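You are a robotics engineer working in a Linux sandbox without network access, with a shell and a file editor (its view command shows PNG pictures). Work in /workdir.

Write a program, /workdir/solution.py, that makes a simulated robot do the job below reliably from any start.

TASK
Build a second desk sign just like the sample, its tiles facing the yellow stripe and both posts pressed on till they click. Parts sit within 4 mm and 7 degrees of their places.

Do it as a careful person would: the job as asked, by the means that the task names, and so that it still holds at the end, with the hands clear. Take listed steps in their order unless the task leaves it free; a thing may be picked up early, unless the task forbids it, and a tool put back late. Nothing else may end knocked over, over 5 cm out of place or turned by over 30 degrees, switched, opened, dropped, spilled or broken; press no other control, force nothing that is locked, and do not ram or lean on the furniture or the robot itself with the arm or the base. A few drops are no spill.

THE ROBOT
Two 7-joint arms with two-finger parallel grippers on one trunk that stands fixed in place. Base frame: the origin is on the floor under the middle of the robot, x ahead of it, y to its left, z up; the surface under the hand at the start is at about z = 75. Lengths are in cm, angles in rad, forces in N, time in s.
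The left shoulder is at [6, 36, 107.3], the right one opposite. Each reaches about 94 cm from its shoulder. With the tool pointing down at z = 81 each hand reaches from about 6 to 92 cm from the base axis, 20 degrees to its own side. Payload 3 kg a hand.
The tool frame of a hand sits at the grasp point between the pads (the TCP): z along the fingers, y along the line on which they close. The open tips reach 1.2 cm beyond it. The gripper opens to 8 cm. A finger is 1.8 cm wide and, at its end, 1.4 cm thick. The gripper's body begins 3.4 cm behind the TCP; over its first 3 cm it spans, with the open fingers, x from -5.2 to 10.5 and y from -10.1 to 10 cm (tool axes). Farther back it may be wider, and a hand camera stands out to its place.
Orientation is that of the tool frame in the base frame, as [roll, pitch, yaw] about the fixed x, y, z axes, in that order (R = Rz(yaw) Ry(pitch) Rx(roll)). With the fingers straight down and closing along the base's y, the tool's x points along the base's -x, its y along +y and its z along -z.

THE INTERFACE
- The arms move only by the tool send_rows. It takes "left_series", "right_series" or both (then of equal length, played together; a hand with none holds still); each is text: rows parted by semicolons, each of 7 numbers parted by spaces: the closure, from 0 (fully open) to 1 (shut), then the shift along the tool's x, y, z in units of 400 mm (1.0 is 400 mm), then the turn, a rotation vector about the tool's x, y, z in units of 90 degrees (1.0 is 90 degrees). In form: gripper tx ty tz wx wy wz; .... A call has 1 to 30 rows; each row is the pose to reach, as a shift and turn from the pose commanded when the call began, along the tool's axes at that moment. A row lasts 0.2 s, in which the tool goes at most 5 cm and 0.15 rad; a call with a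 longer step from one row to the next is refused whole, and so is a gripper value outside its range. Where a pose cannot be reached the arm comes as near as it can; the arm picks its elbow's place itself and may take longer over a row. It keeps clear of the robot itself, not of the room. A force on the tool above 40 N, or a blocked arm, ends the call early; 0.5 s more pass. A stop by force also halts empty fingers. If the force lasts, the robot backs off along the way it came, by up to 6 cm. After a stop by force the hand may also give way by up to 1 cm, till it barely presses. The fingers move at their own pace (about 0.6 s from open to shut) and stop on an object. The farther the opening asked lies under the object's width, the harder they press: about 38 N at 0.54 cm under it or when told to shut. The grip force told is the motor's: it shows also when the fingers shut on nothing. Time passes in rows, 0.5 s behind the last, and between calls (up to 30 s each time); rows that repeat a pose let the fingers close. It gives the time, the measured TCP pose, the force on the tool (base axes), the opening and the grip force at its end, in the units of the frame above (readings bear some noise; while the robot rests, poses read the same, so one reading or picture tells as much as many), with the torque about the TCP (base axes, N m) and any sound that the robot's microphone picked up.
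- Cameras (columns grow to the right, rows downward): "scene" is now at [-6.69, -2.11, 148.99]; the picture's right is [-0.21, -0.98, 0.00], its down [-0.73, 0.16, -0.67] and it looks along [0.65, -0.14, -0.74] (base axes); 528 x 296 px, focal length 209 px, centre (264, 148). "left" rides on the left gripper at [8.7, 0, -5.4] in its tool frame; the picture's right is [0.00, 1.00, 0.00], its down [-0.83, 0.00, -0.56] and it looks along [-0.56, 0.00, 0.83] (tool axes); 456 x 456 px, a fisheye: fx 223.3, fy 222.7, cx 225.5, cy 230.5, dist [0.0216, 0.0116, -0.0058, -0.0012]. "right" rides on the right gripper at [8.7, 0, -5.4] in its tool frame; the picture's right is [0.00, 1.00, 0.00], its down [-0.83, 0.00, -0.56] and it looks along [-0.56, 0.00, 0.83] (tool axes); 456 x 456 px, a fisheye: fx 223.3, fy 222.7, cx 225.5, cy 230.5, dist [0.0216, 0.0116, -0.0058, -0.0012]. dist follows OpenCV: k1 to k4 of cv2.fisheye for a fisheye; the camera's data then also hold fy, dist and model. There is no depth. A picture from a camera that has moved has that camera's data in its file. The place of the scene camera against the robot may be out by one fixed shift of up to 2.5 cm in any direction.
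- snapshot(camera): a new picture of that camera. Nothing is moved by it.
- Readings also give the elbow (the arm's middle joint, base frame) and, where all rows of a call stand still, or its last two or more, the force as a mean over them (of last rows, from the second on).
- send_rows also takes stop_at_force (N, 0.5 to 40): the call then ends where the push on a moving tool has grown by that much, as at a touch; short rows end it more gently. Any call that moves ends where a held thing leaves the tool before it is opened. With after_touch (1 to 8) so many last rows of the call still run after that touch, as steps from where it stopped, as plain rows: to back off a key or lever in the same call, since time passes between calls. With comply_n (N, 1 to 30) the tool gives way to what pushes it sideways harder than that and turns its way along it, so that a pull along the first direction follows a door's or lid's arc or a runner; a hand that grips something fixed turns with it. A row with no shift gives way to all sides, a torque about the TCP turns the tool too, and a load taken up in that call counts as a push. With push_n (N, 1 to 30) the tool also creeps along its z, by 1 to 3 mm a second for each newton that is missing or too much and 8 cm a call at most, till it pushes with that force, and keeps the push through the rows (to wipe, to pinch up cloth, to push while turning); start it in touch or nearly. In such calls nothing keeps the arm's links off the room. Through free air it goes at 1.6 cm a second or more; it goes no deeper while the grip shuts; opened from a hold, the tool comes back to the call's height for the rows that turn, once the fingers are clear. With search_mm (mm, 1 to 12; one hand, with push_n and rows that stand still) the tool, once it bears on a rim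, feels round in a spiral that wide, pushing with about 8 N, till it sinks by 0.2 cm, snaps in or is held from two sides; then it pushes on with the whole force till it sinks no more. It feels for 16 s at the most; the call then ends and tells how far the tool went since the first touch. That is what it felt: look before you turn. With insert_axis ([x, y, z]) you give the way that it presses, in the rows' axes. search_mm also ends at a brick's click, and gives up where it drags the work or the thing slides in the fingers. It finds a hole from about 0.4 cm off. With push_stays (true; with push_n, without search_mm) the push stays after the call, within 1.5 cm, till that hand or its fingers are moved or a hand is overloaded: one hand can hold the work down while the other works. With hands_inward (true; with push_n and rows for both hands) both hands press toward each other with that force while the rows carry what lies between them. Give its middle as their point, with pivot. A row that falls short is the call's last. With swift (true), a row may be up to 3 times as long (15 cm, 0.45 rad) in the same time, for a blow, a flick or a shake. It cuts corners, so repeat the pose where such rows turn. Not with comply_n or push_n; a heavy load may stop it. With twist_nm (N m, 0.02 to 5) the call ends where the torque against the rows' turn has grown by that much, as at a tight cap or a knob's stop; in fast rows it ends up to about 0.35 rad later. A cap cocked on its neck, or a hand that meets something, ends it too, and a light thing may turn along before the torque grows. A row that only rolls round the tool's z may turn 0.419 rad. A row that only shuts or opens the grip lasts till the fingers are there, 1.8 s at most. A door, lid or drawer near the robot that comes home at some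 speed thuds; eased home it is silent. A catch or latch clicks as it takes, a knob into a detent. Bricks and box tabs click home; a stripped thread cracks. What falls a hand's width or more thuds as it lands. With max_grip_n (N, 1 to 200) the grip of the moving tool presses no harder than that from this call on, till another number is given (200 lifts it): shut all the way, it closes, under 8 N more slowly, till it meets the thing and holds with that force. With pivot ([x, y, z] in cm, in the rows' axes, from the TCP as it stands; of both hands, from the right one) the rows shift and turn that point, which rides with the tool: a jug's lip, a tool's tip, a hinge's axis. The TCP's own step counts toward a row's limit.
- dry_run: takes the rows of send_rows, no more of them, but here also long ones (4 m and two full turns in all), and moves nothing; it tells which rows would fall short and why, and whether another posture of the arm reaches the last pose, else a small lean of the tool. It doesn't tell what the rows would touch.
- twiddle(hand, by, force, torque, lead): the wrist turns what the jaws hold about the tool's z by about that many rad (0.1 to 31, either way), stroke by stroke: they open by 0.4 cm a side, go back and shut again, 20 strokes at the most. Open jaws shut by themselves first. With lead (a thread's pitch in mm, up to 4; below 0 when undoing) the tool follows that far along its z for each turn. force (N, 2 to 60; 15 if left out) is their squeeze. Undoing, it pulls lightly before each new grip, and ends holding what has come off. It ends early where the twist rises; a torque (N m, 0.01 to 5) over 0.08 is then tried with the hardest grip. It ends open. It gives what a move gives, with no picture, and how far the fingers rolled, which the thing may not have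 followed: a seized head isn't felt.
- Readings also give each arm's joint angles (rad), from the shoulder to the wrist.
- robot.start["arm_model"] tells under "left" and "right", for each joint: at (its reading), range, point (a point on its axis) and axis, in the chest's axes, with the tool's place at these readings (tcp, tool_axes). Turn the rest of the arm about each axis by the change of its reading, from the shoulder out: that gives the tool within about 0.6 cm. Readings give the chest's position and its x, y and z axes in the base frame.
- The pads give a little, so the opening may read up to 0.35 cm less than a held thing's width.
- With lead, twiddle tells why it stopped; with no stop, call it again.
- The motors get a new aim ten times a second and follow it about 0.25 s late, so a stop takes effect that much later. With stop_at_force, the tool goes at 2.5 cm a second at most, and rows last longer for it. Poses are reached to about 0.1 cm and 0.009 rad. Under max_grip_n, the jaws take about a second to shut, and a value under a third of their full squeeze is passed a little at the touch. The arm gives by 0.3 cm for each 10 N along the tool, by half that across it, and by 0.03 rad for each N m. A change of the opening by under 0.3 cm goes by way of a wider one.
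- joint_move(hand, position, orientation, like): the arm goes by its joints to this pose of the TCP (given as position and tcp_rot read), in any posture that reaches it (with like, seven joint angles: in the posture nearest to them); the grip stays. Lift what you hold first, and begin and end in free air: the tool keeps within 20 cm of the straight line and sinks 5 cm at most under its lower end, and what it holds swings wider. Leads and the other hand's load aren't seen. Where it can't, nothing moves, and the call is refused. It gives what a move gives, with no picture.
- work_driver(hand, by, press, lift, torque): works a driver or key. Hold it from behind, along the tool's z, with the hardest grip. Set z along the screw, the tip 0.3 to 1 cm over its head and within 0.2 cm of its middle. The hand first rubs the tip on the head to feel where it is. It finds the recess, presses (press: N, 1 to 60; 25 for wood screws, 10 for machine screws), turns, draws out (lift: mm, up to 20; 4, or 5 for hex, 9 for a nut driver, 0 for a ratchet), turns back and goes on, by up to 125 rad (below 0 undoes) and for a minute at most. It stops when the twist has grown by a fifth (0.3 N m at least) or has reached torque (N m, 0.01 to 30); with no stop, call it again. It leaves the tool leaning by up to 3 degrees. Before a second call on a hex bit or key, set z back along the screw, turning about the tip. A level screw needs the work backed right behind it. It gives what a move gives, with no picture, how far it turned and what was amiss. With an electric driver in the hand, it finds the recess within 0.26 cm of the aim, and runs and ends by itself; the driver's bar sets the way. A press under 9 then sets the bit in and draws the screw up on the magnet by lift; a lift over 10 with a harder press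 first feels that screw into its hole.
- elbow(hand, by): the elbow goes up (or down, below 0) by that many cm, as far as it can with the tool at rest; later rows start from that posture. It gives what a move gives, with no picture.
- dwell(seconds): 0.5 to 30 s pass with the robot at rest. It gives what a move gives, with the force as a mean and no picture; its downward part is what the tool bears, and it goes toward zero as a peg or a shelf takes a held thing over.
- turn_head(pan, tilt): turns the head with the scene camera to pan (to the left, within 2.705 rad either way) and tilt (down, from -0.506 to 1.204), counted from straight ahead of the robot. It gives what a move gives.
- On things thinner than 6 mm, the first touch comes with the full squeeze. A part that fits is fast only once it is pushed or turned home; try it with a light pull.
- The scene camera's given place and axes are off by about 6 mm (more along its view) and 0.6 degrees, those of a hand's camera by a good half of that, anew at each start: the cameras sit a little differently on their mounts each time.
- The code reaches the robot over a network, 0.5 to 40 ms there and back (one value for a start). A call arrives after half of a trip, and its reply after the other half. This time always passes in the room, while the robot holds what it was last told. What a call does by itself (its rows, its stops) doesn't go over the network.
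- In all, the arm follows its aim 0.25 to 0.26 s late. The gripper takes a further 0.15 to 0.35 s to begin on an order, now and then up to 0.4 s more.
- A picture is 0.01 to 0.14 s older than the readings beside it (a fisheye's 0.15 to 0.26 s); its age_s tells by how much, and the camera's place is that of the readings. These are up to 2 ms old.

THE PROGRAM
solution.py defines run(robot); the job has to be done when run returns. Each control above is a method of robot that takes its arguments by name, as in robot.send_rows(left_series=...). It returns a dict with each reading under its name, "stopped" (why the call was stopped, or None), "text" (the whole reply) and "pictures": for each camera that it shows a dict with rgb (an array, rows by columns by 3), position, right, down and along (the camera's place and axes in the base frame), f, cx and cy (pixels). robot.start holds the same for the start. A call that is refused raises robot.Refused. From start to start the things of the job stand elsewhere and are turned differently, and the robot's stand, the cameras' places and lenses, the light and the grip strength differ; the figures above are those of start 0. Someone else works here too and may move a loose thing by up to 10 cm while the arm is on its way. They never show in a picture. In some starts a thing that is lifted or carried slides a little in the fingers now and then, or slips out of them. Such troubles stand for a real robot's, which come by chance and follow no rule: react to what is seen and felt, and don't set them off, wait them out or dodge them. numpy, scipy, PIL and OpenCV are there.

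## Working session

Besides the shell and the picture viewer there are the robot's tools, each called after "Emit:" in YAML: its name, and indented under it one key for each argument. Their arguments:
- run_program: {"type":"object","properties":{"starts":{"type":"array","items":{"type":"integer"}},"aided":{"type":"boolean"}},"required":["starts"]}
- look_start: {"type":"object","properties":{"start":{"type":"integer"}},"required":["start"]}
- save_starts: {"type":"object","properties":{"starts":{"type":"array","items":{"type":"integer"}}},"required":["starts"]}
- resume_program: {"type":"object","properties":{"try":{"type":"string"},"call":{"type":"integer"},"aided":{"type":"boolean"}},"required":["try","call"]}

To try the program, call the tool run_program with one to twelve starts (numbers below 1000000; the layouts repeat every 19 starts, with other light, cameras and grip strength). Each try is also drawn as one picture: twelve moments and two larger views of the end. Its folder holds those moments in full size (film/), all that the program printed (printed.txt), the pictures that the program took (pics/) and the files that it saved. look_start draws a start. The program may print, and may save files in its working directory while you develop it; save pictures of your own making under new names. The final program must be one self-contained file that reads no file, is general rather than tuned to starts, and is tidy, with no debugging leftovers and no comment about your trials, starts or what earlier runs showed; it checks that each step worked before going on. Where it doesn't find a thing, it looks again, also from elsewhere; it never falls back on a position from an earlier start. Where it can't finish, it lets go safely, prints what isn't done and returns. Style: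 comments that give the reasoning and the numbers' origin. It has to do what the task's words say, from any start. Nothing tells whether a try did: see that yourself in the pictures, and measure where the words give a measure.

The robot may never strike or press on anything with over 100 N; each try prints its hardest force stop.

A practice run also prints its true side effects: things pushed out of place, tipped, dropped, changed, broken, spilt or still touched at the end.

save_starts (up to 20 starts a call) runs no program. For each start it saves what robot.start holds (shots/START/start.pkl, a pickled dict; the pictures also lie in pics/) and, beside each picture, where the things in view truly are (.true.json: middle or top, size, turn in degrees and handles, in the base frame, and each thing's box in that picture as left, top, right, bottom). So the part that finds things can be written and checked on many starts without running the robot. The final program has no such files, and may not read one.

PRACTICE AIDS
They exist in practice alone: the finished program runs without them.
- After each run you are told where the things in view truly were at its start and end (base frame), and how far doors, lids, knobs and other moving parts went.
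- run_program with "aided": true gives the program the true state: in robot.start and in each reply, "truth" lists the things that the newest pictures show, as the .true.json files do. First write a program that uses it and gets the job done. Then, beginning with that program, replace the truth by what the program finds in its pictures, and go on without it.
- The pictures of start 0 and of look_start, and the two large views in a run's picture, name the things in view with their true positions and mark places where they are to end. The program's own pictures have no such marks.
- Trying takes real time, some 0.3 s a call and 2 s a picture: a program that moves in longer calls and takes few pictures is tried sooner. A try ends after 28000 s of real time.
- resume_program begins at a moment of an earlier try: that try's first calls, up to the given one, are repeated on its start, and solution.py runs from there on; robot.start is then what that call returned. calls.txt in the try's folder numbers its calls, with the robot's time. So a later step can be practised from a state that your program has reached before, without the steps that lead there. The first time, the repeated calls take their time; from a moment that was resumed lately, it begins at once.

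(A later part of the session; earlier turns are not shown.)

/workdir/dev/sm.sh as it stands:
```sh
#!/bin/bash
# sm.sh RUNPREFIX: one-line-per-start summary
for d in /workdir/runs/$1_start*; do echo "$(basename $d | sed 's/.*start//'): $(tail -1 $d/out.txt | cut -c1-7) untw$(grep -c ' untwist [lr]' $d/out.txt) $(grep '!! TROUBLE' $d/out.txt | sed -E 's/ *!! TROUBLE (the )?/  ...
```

Emit:
resume_program:
  try: "017_start96"
  call: 64
  aided: true

```text
start 96: the program ran to its end; ended at 1190 s after 673 calls; force stops 0; side effects: none; picture: runs/019_start96/film.png
truly, at the start (base frame, cm): sign foot middle [62.6, 8.3, 76.5], turned -161.0 degrees; number eight tile middle [67.2, 36.2, 79.0], turned -88.0 degrees; number two tile middle [67.6, 23.0, 79.0], turned -88.0 degrees; arrow tile middle [75.6, 36.5, 79.0], turned -88.0 degrees; number four tile middle [75.8, 29.9, 79.0], turned -88.0 degrees; top rail middle [82.5, -21.0, 76.1], turned -85.0 degrees; sign post middle [84.1, 5.0, 77.7], turned -26.0 degrees; sign post middle [71.5, -3.6, 77.7], turned -95.0 degrees; number three tile middle [67.4, 29.6, 79.0], turned -88.0 degrees; tile holder middle [71.6, 29.7, 76.1], turned -88.0 degrees; number six tile middle [76.0, 23.3, 79.0], turned -88.0 degrees; post holder middle [68.5, -20.0, 76.0], turned -90.0 degrees
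truly, at the end (base frame, cm): sign foot middle [62.5, 8.4, 76.5], turned -161.0 degrees; number eight tile middle [60.6, 7.7, 78.8], turned -161.0 degrees; number two tile middle [68.9, 10.6, 78.8], turned -161.0 degrees; arrow tile middle [56.4, 6.2, 78.8], turned -161.0 degrees; number four tile middle [64.7, 9.1, 78.8], turned -161.0 degrees; top rail middle [62.6, 8.4, 81.6], turned -161.0 degrees; sign post middle [71.8, 11.6, 79.8], turned -59.0 degrees; sign post middle [53.2, 5.1, 79.8], turned -105.0 degrees; stapler arm middle [63.1, -65.1, 79.1], turned to -0.0 degrees (shut 0.0, open 9.0); stapler middle [63.0, -65.0, 76.6], turned -20.0 degrees; number three tile middle [67.4, 29.6, 79.0], turned -88.0 degrees; highlighter middle [79.0, -65.0, 75.9], turned -10.0 degrees; tile holder middle [71.6, 29.7, 76.1], turned -89.0 degrees; number six tile middle [76.0, 23.3, 79.0], turned -89.0 degrees; pen middle [73.0, -75.0, 75.5], turned -65.0 degrees; front right aerial middle [97.0, 45.3, 82.0], turned to -16.2 degrees (shut 0.0, open -75.0)
truly, parts that move: front right aerial turns from 0 (shut) to -75 (open) degrees: -16.2 at the start, -16.2 to -16.2 on the way, -16.2 at the end; stapler arm turns from 0 (shut) to 9 (open) degrees: -0 at the start, -0 to -0 on the way, -0 at the end; tape end slides from 0 (shut) to 90 (open) mm: 0 at the start, 0 to 0 on the way, 0 at the end; right aerial turns from 0 (shut) to -75 (open) degrees: -5.1 at the start, -5.1 to -5.1 on the way, -5.1 at the end
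The sign is built.
```

```bash
cd /workdir/dev; wc -l m*.py; ./sm.sh 019; grep -i drag ../runs/019*/out.txt | head
```

```text
     2 m0_doc.py
   122 m1_core.py
   235 m2_view.py
   183 m3_hand.py
   362 m4_find.py
   242 m5_room.py
   244 m6_work.py
   537 m7_job.py
  1927 total
96: 1189.5  untw0 369 a rail is not where it was seen|947 part jams on the way into its seat|956 part jams on the way into its seat|964 part jams on the way into its seat|974 part jams on the way into its seat|983 part jams on the way into its seat|993 part jams on the way into its seat|993 rail does not come to rest on the post|999 rail slipped out of the left hand|
 280.6  drag Move(drag right S[ 85.9  -14.77  78.63] y180 p0.33 w0.0 o0.0 -> S[81.9  -7.84 78.63] y-180 p0.33 c15.0)
```

```bash
cd /workdir/dev; cat m0_doc.py m1_core.py m2_view.py m3_hand.py
```

```text
"""Builds a second desk sign like the sample."""

import contextlib
import copy
import itertools

import cv2
import numpy as np
from scipy import ndimage
from scipy.optimize import linear_sum_assignment
from scipy.spatial.transform import Rotation

EX, EY, EZ = np.eye(3)
FLAT = np.array([1.0, 1.0, 0.0])


class Trouble(Exception):
    """A step did not work out; the caller may look again and retry."""


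class Jam(Trouble):
    """A part came to a stop above its seat."""


# --------------------------------------------------------------------------
# Rigid frames (cm, rad)
# --------------------------------------------------------------------------

def turn(vector):
    """Rotation matrix of a rotation vector."""
    return cv2.Rodrigues(np.asarray(vector, float))[0]


def turn_of(matrix):
    """Rotation vector of a rotation matrix."""
    return Rotation.from_matrix(matrix).as_rotvec()


def righting(up):
    """The shortest rotation that makes a direction point up."""
    axis = np.cross(up, EZ)
    return turn(unit(axis) * np.arctan2(np.linalg.norm(axis), up[2]))


def wrap(angle):
    return (angle + np.pi) % (2 * np.pi) - np.pi


def unit(v):
    return v / (np.linalg.norm(v, axis=-1, keepdims=True) + 1e-12)


def heading(yaw):
    return np.array([np.cos(yaw), np.sin(yaw), 0.0])


def bearing(v):
    return np.arctan2(v[1], v[0])


def first(pair):
    return pair[0]


def gap(a, b):
    """Horizontal distance of two points."""
    return np.hypot(a[0] - b[0], a[1] - b[1])


class Pose:
    """A frame: origin p, axes in the columns of R."""

    def __init__(self, p, R=np.eye(3)):
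        self.p, self.R = np.array(p, float), np.array(R, float)

    @staticmethod
    def level(p, yaw):
        return Pose(p, turn(yaw * EZ))

    @property
    def yaw(self):
        return bearing(self.R[:, 0])

    def out(self, points):
        """Points of this frame in the outer frame."""
        return np.asarray(points, float) @ self.R.T + self.p

    def into(self, points):
        return (np.asarray(points, float) - self.p) @ self.R

    def __mul__(self, other):
        return Pose(self.out(other.p), self.R @ other.R)

    def inverse(self):
        return Pose(-self.p @ self.R, self.R.T)

    def nudged(self, six):
        """Shifted and turned along its own axes."""
        return self * Pose(six[:3], turn(six[3:]))


class Stance(Pose):
    """A tool pose. At yaw 0, pitch 0 the fingers point down and the camera looks along the
    base's x; a positive pitch, about the closing line, raises the camera's side."""

    def __init__(self, p, yaw, pitch=0.0):
        super().__init__(p, turn(yaw * EZ) @ np.diag([-1.0, 1.0, -1.0]) @ turn(pitch * EY))
        self.facing, self.pitch = yaw, pitch

    @staticmethod
    def of(pose):
        """The stance nearest a pose whose closing line is about level."""
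        yaw = bearing(pose.R[:, 1]) - np.pi / 2
        return Stance(pose.p, yaw, np.arctan2(-pose.R[:, 2] @ heading(yaw), -pose.R[2, 2]))

    def moved(self, by):
        return Stance(self.p + by, self.facing, self.pitch)

    def toward(self, other, share):
        return Stance(self.p + share * (other.p - self.p), self.facing + share * (other.facing - self.facing),
                      self.pitch + share * (other.pitch - self.pitch))

    def at_height(self, z):
        return self.moved((z - self.p[2]) * EZ)


# --------------------------------------------------------------------------
# Pictures of the hand cameras
# --------------------------------------------------------------------------

DESK = 75.0

# The cameras' nominal mount in the tool frame, from the robot's description.
MOUNT = Pose([8.66, 0.0, -5.37], turn(turn_of([[0, -0.8268, -0.5625], [1, 0, 0], [0, -0.5625, 0.8268]])))


def aimed_at(point, facing, distance, dip):
    """The stance whose camera looks at a point from a distance, `dip` below the level. With the
    fingers straight down the camera dips by 0.974 rad."""
    camera = Stance(0 * EZ, facing, dip - 0.974) * MOUNT
    return Stance(point - camera.out(distance * EZ), facing, dip - 0.974)


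def corners(low, high):
    return np.array([[x, y, z] for x in (low[0], high[0]) for y in (low[1], high[1]) for z in (low[2], high[2])])


def pick_up(image, uv):
    """Bilinear samples of an image at pixel positions of any shape."""
    flat = np.asarray(uv, np.float32).reshape(-1, 2)
    wide = np.resize(flat, ((len(flat) + 999) // 1000, 1000, 2)) if len(flat) else np.zeros((1, 1000, 2), np.float32)
    values = cv2.remap(image, wide, None, cv2.INTER_LINEAR, borderMode=cv2.BORDER_CONSTANT)
    return values.reshape(-1, *image.shape[2:])[:len(flat)].reshape(np.shape(uv)[:-1] + image.shape[2:])


class View:
    """A fisheye picture and where it was taken. The camera's place comes from the tool's
    reading, the mount and the hand's calibration, which may improve after the picture."""

    def __init__(self, picture, hand):
        self.hand, self.tool = hand, hand.measured()
        self.focal = np.array([picture["f"], picture["fy"]])
        self.centre = np.array([picture["cx"], picture["cy"]])
        self.dist = picture["dist"]

        # The hand's own body and fingers, as they show in its pictures (a fingertip moves
        # 10 px for each cm of opening), and the dark corners of the fisheye.
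        row, column = np.indices(picture["rgb"].shape[:2])
        aside, tips = np.abs(column - self.centre[0]), 10 * hand.read("opening")
        fingers = (row > 286) & (aside > tips - 14) & (aside < tips + 50 + np.maximum(0, row - 315))
        free = ~fingers & (row < 378 - aside ** 2 / 1100) & (np.hypot(aside, row - self.centre[1]) < 248)
        self.free = cv2.erode(np.pad(free[1:-1, 1:-1], 1).astype(np.float32), np.ones((3, 3)))

        # Colours count relative to the grey desk, which undoes brightness and colour cast.
        # It makes up most of the grey pixels below the camera, or 55 cm out where the camera is
        # nearer to the robot than that, and the floor is darker.
        rgb = cv2.GaussianBlur(picture["rgb"].astype(np.float32), (0, 0), 0.7)
        eye = self.camera.p
        around = [max(eye[0], 55), eye[1], DESK] + (eye[2] - DESK) * np.mgrid[-1:1:40j, -1:1:40j, 0:1].reshape(3, -1).T
        uv = self.project(around)
        seen = pick_up(rgb, uv[self.sees(uv)])
        grey = seen[seen.min(1) >= 0.7 * seen.max(1)]
        grey = grey if len(grey) > 50 else rgb[free]
        desk = grey[np.argsort(grey.sum(1))[len(grey) * 5 // 10:len(grey) * 8 // 10]].mean(0)
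        self.rgb = rgb / np.maximum(desk, 1)
        red, green, blue = (self.rgb[..., i].copy() for i in range(3))
        # Each of these is high inside the things that it is named for.
        self.shades = {"yellow": np.minimum(red, 1.15 * green) - blue, "dark": 1 - red, "metal": green}
        # Posts and tiles show at 0.2 to 0.4; shaded wood is redder, the blue dispenser bluer.
        self.black = ((red + 1.2 * (red - blue) < 0.55) & (blue < 0.65)).astype(np.float32)

    @property
    def camera(self):
        return (self.tool * MOUNT).nudged(self.hand.camera_fix)

    def project(self, points, camera=None):
        q = (camera or self.camera).into(points)
        off = np.hypot(q[..., 0], q[..., 1]) + 1e-9
        angle = np.arctan2(off, q[..., 2])
        # The lens's polynomial holds inside the picture only; beyond it the angle is kept.
        a2, (k1, k2, k3, k4) = np.minimum(angle, 1.3) ** 2, self.dist
        bent = angle * (1 + a2 * (k1 + a2 * (k2 + a2 * (k3 + a2 * k4))))
        return q[..., :2] * (bent / off)[..., None] * self.focal + self.centre

    def without(self, points):
        """The same view with a convex body, such as the hand's load, masked out."""
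        shadow = np.zeros(self.free.shape, np.uint8)
        for uv in self.project(points):
            cv2.circle(shadow, tuple(np.rint(uv).astype(int).tolist()), 7, 1, -1)
        if shadow.any():
            cv2.fillConvexPoly(shadow, cv2.convexHull(cv2.findNonZero(shadow)), 1)
        view = copy.copy(self)
        view.free = self.free * (shadow == 0)
        return view

    def sees(self, uv):
        return pick_up(self.free, uv) > 0.99

    def sample(self, image, points):
        """An image's values where the points show, and which of the points are in sight."""
        uv = self.project(points)
        return pick_up(image, uv), self.sees(uv)


def mean_over(views, image_of, points, least=1):
    """The mean of what the views show at the points; NaN where too few of them see a point."""
    total, count = np.zeros((2, *np.shape(points)[:-1]))
    for view in views:
        values, seen = view.sample(image_of(view), points)
        total, count = total + values * seen, count + seen
    return np.where(count >= least, total / np.maximum(count, 1), np.nan)


class Plan:
    """A level grid over a part of the desk."""

    def __init__(self, low, high, cell):
        self.low, self.cell = np.array(low[:2], float), cell
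        self.xy = np.stack(np.meshgrid(*(np.arange(low[i], high[i], cell) for i in (0, 1)), indexing="ij"), -1)
        self.shape = self.xy.shape[:2]

    def at(self, z):
        return np.dstack([self.xy, np.full(self.shape, z)])

    def cells(self, points):
        index = np.rint((np.asarray(points)[..., :2] - self.low) / self.cell).astype(int)
        return tuple(np.clip(index[..., i], 0, self.shape[i] - 1) for i in (0, 1))


# All that the two arms can work on, and a hand's width more.
WORK_LOW, WORK_HIGH = (28, -62), (108, 60)


# --------------------------------------------------------------------------
# Fitting a part's outline to pictures
# --------------------------------------------------------------------------

class Outline:
    """Edges of a part as one eye sees them: points along each, running clockwise in the
    picture round the part. `shade` names the picture in which they show."""

    def __init__(self, shade, lines, spacing=0.4):
        self.shade = shade
        self.points, self.along, self.line = [], [], []
        for i, (a, b) in enumerate(np.array(lines, float)):
            n = max(1, round(np.linalg.norm(b - a) / spacing))
            self.points += [a + (b - a) * (k + 0.5) / n for k in range(n)]
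            self.along += [unit(b - a)] * n
            self.line += [i] * n
        self.points, self.along, self.line = np.array(self.points), np.array(self.along), np.array(self.line)


def loop(points):
    return list(zip(points, np.roll(points, -1, axis=0)))


def ring(centre, radius, n=16):
    """A level circle, clockwise from above."""
    return np.array([centre + radius * heading(-2 * np.pi * k / n) for k in range(n)])


def silhouette(vertices, eye):
    """The rim of a convex body around the origin."""
    ahead = unit(-eye)
    right = unit(np.cross(ahead, EZ if abs(ahead[2]) < 0.9 else EX))
    rays = vertices - eye
    flat = np.c_[rays @ right, rays @ np.cross(ahead, right)] / np.maximum(rays @ ahead, 0.1)[:, None]
    return loop(vertices[cv2.convexHull(flat.astype(np.float32), returnPoints=False).ravel()])


# The least rise of a shade from pixel to pixel that counts as an edge: well above the
# grain, and a quarter of what the blurriest camera shows at such an edge.
EDGE = {"yellow": 0.05, "dark": 0.04, "metal": 0.02}


def find_edges(view, pose, outline, reach):
    """Look across an outline, `reach` px to either side, for the edge in the picture.
    Returns the normals, the edges' places along them, their offsets and their weights."""
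    uv = view.project(pose.out(outline.points))
    run = unit(view.project(pose.out(outline.points + 0.02 * outline.along)) - uv)
    normal = np.c_[run[:, 1], -run[:, 0]]
    steps = np.arange(-reach - 1, reach + 1.1, 0.5)
    values = pick_up(view.shades[outline.shade], uv[:, None] + steps[:, None] * normal[:, None])
    fall, steps = values[:, :-2] - values[:, 2:], steps[1:-1]
    if outline.shade == "metal":
        # Metal mirrors the room and may be lighter or darker than what lies behind it.
        fall = np.abs(fall)
    left, middle, right = fall[:, :-2], fall[:, 1:-1], fall[:, 2:]
    peaks = (middle >= left) & (middle > right) & (middle > EDGE[outline.shade])
    merit = peaks * np.sqrt(np.abs(middle)) / (1 + (steps[1:-1] / reach) ** 2)
    best = np.arange(len(uv)), merit.argmax(1)
    offset = steps[1:-1][best[1]] + 0.25 * (right - left)[best] / np.maximum((2 * middle - left - right)[best], 1e-6)
    seen = view.sees(uv + reach * normal) & view.sees(uv - reach * normal)
    weight = seen * peaks[best] * np.minimum(1, middle[best] / (3 * EDGE[outline.shade]))
    offset = np.where(weight > 0, offset, reach)
    return normal, (uv * normal).sum(1) + offset, np.where(seen, offset, np.nan), weight


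def fit(views, pose, outlines, freedom, reaches=(6, 4, 2.5, 1.5), hand=None):
    """Move a pose till the part's outlines lie on the edges in all views. `freedom` holds the
    expected errors along and about the part's axes. With a hand, its camera is fitted too."""
    scale = np.r_[freedom, [] if hand is None else [0.5] * 3 + [0.008] * 3]
    x = np.r_[np.zeros(6), [] if hand is None else hand.camera_fix]
    moving = np.flatnonzero(scale)

    def places(x, found):
        at = pose.nudged(x[:6])
        return np.concatenate([(view.project(at.out(points), (view.tool * MOUNT).nudged(x[6:]) if view.hand is hand
                                             else camera) * normal).sum(1) for view, camera, points, normal in found])

    for reach in reaches:
        at, found, targets, weights = pose.nudged(x[:6]), [], [], []
        for view in views:
            for outline in outlines(at.into(view.camera.p)):
                normal, target, _, weight = find_edges(view, at, outline, reach)
                found.append((view, view.camera, outline.points, normal))
                targets.append(target)
                weights.append(weight)
        targets, weights = np.concatenate(targets), np.concatenate(weights)
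        start = places(x, found)
        J = np.array([places(x + 0.01 * scale[i] * np.eye(len(x))[i], found) - start for i in moving]).T / 0.01
        step = np.zeros(len(moving))
        for softness in (1.0, 0.5, 0.3, 0.25):
            # Edges far from the rest belong to something else and lose their say.
            say = weights / (1 + ((targets - start - J @ step) / (softness * reach)) ** 2) ** 2
            step = np.linalg.solve((J.T * say) @ J + np.eye(len(moving)),
                                   (J.T * say) @ (targets - start) - x[moving] / scale[moving])
        x[moving] += step * scale[moving]
        if hand is not None:
            hand.camera_fix = x[6:].copy()
    return pose.nudged(x[:6])


def support(views, pose, outlines):
    """The share of the visible outline that lies within a pixel of an edge."""
    offsets = np.concatenate([[np.nan]] + [find_edges(view, pose, outline, 2.0)[2]
                                           for view in views for outline in outlines(pose.into(view.camera.p))])
    seen = ~np.isnan(offsets)
    return np.sum(np.abs(offsets[seen]) < 1.0) / max(seen.sum(), 20)


# --------------------------------------------------------------------------
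# One arm
# --------------------------------------------------------------------------

HIGH = DESK + 28  # above everything on the desk, the screen included
# Where the left hand waits: clear of the work, and so far out that its upper arm leans forward.
REST = np.array([65, 50, HIGH])


class Hand:
    """Moves one arm and keeps track of the pose that was last commanded."""

    def __init__(self, robot, name):
        self.robot, self.name = robot, name
        self.side = 1 if name == "left" else -1
        self.model = {k: np.array(v) for k, v in robot.start["arm_model"][name].items()}
        self.chest = np.array(robot.start["chest position"])
        self.shoulder = self.chest + self.model["point"][0]
        self.reply = robot.start
        self.closure, self.ordered, self.load, self.parked = 0.0, 0.0, None, False
        self.sounds, self.short, self.slacks = [], False, {}
        self.camera_fix = np.zeros(6)
        self.aim = self.measured()
        now = Stance.of(self.aim)
        self.stance = Stance(now.p, self.near_yaw(now.p, now.facing), now.pitch)

    def read(self, what):
        return self.reply[f"{self.name}_{what}"]

    def force(self):
        return np.array(self.read("contact_force"))

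    def measured(self):
        return Pose(self.read("position"), Rotation.from_euler("xyz", self.read("tcp_rot")).as_matrix())

    def easy_yaw(self, p):
        """The yaw that puts the last joint in the middle of its range."""
        return bearing(p - self.shoulder) - 0.78 * self.side

    def near_yaw(self, p, yaw):
        """The yaw, by whole turns, that lies within the last joint's range."""
        return self.easy_yaw(p) + wrap(yaw - self.easy_yaw(p))

    def forward(self, q):
        """Tool pose, joint points and joint axes at the joint angles q."""
        frame, points, axes = Pose(self.chest), [], []
        for point, axis, change in zip(self.model["point"], self.model["axis"], q - self.model["at"]):
            points.append(frame.out(point))
            axes.append(frame.R @ axis)
            R = turn(axis * change)
            frame = frame * Pose(point - R @ point, R)
        return frame * Pose(self.model["tcp"], self.model["tool_axes"].T), np.array(points), np.array(axes)

    def posture(self, stance):
        """Joint angles for a stance, by damped Newton steps from a posture with the elbow up."""
        azimuth = bearing(stance.p - self.shoulder)
        yaw = self.near_yaw(stance.p, stance.facing)
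        q = np.array([-self.side * azimuth, 0.4, 0.0, 1.8, 0.0, 0.95, self.side * (yaw - azimuth)])
        for _ in range(30):
            tool, points, axes = self.forward(q)
            # Lengths count in units of 30 cm, so that they weigh about as much as angles.
            miss = np.r_[(stance.p - tool.p) / 30, turn_of(stance.R @ tool.R.T)]
            if np.linalg.norm(miss) < 2e-3:
                return q
            J = np.vstack([np.cross(axes, tool.p - points).T / 30, axes.T])
            J[:, 2] *= 0.2
            step = J.T @ np.linalg.solve(J @ J.T + 1e-3 * np.eye(6), miss)
            step[2] *= 0.2
            q = q + step / max(1.0, np.abs(step).max() / 0.5)
        return None

    def slack(self, stance):
        """How freely the arm takes a stance: the least distance of a joint from its stop or of
        the elbow from being straight, which it is at 0.47 (rad); below 0 if it can't."""
        key = (*np.rint(2 * stance.p), round(30 * wrap(stance.facing)), round(50 * stance.pitch))
        if key not in self.slacks:
            # The wrist, 20.7 cm behind the TCP, gets 81 cm from the shoulder at most. Each hand is
            # 20 cm wide, and the other one is at rest.
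            wrist, other = stance.out(-20.7 * EZ), REST * [1, -self.side, 1]
            free = np.linalg.norm(wrist - self.shoulder) < 81.5 and min(gap(wrist, other), gap(stance.p, other)) > 26
            q, (low, high) = self.posture(stance) if free else None, self.model["range"].T
            self.slacks[key] = -1.0 if q is None else min((q - low).min(), (high - q).min(), q[3] - 0.47)
        return self.slacks[key]

    @property
    def twisted(self):
        """When the upper arm passes through the vertical, the shoulder may come out half a turn
        round, next to its stop."""
        return abs(self.read("joint angles")[2]) > 1.2

    def untwist(self):
        self.reply = self.robot.joint_move(hand=self.name, position=self.read("position"), orientation=self.read("tcp_rot"),
                                           like=self.posture(self.stance).tolist())
        self.anchor()

    def reaches(self, stance, spare=0.15):
        return self.slack(stance) > spare

    def within_reach(self, stance):
        """The nearest stance that the arm takes freely, drawn toward the shoulder or turned toward
        the middle of the wrist's range (1 rad counts as 15 cm); None if that doesn't help."""
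        inward = unit((self.shoulder - stance.p) * FLAT)
        easing = np.sign(wrap(self.easy_yaw(stance.p) - stance.facing))
        changes = sorted(itertools.product(np.arange(0, 30, 1.5), (0, 0.2, 0.5, 1)), key=lambda c: c[0] + 15 * c[1])
        stances = (Stance(stance.p + d * inward, stance.facing + a * easing, stance.pitch) for d, a in changes)
        return next(filter(self.reaches, stances), None)

    def play(self, poses, **options):
        """Send tool poses as rows, in the units of send_rows."""
        rows, self.parked, self.ordered = [], False, self.closure
        for pose in poses:
            step = self.aim.inverse() * pose
            rows.append(" ".join(f"{v:.6f}" for v in [self.closure, *step.p / 40, *turn_of(step.R) / (np.pi / 2)]))
        self.reply = self.robot.send_rows(**{f"{self.name}_series": ";".join(rows)}, **options)
        self.sounds.append(self.reply.get("heard") or "")
        self.short = any("out of reach" in key for key in self.reply)
        # After a stop the command lies where the tool got to.
        self.aim = self.measured() if self.reply["stopped"] or self.short else poses[-1]
        now = Stance.of(self.aim)
        self.stance = Stance(now.p, self.stance.facing + wrap(now.facing - self.stance.facing), now.pitch)
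        if self.load and self.closure == 1 and (self.read("opening") < 0.3 or self.told("left the tool")):
            grip, self.load = self.load, None
            part = grip.part
            part.pose, part.score = self.aim * grip.held, 0.0
            raise Trouble(f"the {part.kind} slipped out of the {self.name} hand")

    def told(self, words):
        return words in (self.reply["stopped"] or "")

    def move(self, goal, pace=4.0, guard=None):
        """Go straight to a stance, `pace` cm a row at most. With a guard (N) it ends at a
        touch and returns True; without one, a stop is trouble."""
        start = Stance(self.aim.p, self.stance.facing, self.stance.pitch)
        goal = Stance(goal.p, self.near_yaw(goal.p, goal.facing), goal.pitch)
        rows = max(np.linalg.norm(goal.p - start.p) / pace, np.hypot(goal.facing - start.facing, goal.pitch - start.pitch) / 0.13)
        # Free moves start and end softly (top speed 1.5 times the mean) and rest for two rows,
        # which brings the tool within 0.5 mm and lets the late picture catch up.
        share = np.linspace(0, 1, max(1, int(np.ceil(rows * (1.0 if guard else 1.5)))) + 1)[1:]
        if not guard:
            share = np.r_[share ** 2 * (3 - 2 * share), 1, 1]
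        path = [start.toward(goal, t) for t in share]
        while path:
            # A call takes 30 rows; less than half a turn keeps its rotation vectors unambiguous.
            part = [s for s in path[:30] if abs(s.facing - self.stance.facing) < 2.6]
            path = path[len(part):]
            self.play(part, **({"stop_at_force": guard} if guard else {}))
            if self.told("left the tool"):
                # The report of a loss that the fingers' opening has told already.
                return self.move(goal, pace, guard)
            if guard and self.told("as was asked"):
                return True
            if self.reply["stopped"] or self.short:
                raise Trouble(f"the {self.name} arm was stopped: {self.reply['stopped'] or 'out of reach'}")
        return False

    def shift(self, by, **options):
        return self.move(self.stance.moved(by), **options)

    def set_opening(self, width, **options):
        """Open or shut the fingers (cm) and return the opening that they came to."""
        self.closure = float(np.clip(1 - width / 8, 0, 1))
        self.play([self.aim], **options)
        return self.read("opening")

    def anchor(self):
        """At rest in free air, take the reading for the command: the next move then makes up
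        for what the arm sags or lags."""
        self.aim = self.measured()

    def settle(self, goal):
        """Go to a stance and correct what is left, down to the noise of the readings."""
        for _ in range(3):
            self.move(goal)
            self.anchor()
            if np.linalg.norm(self.aim.p - goal.p) < 0.05:
                break

    def look(self):
        self.anchor()
        picture = self.robot.snapshot(camera=self.name)["pictures"][self.name]
        return View(picture, self)
```

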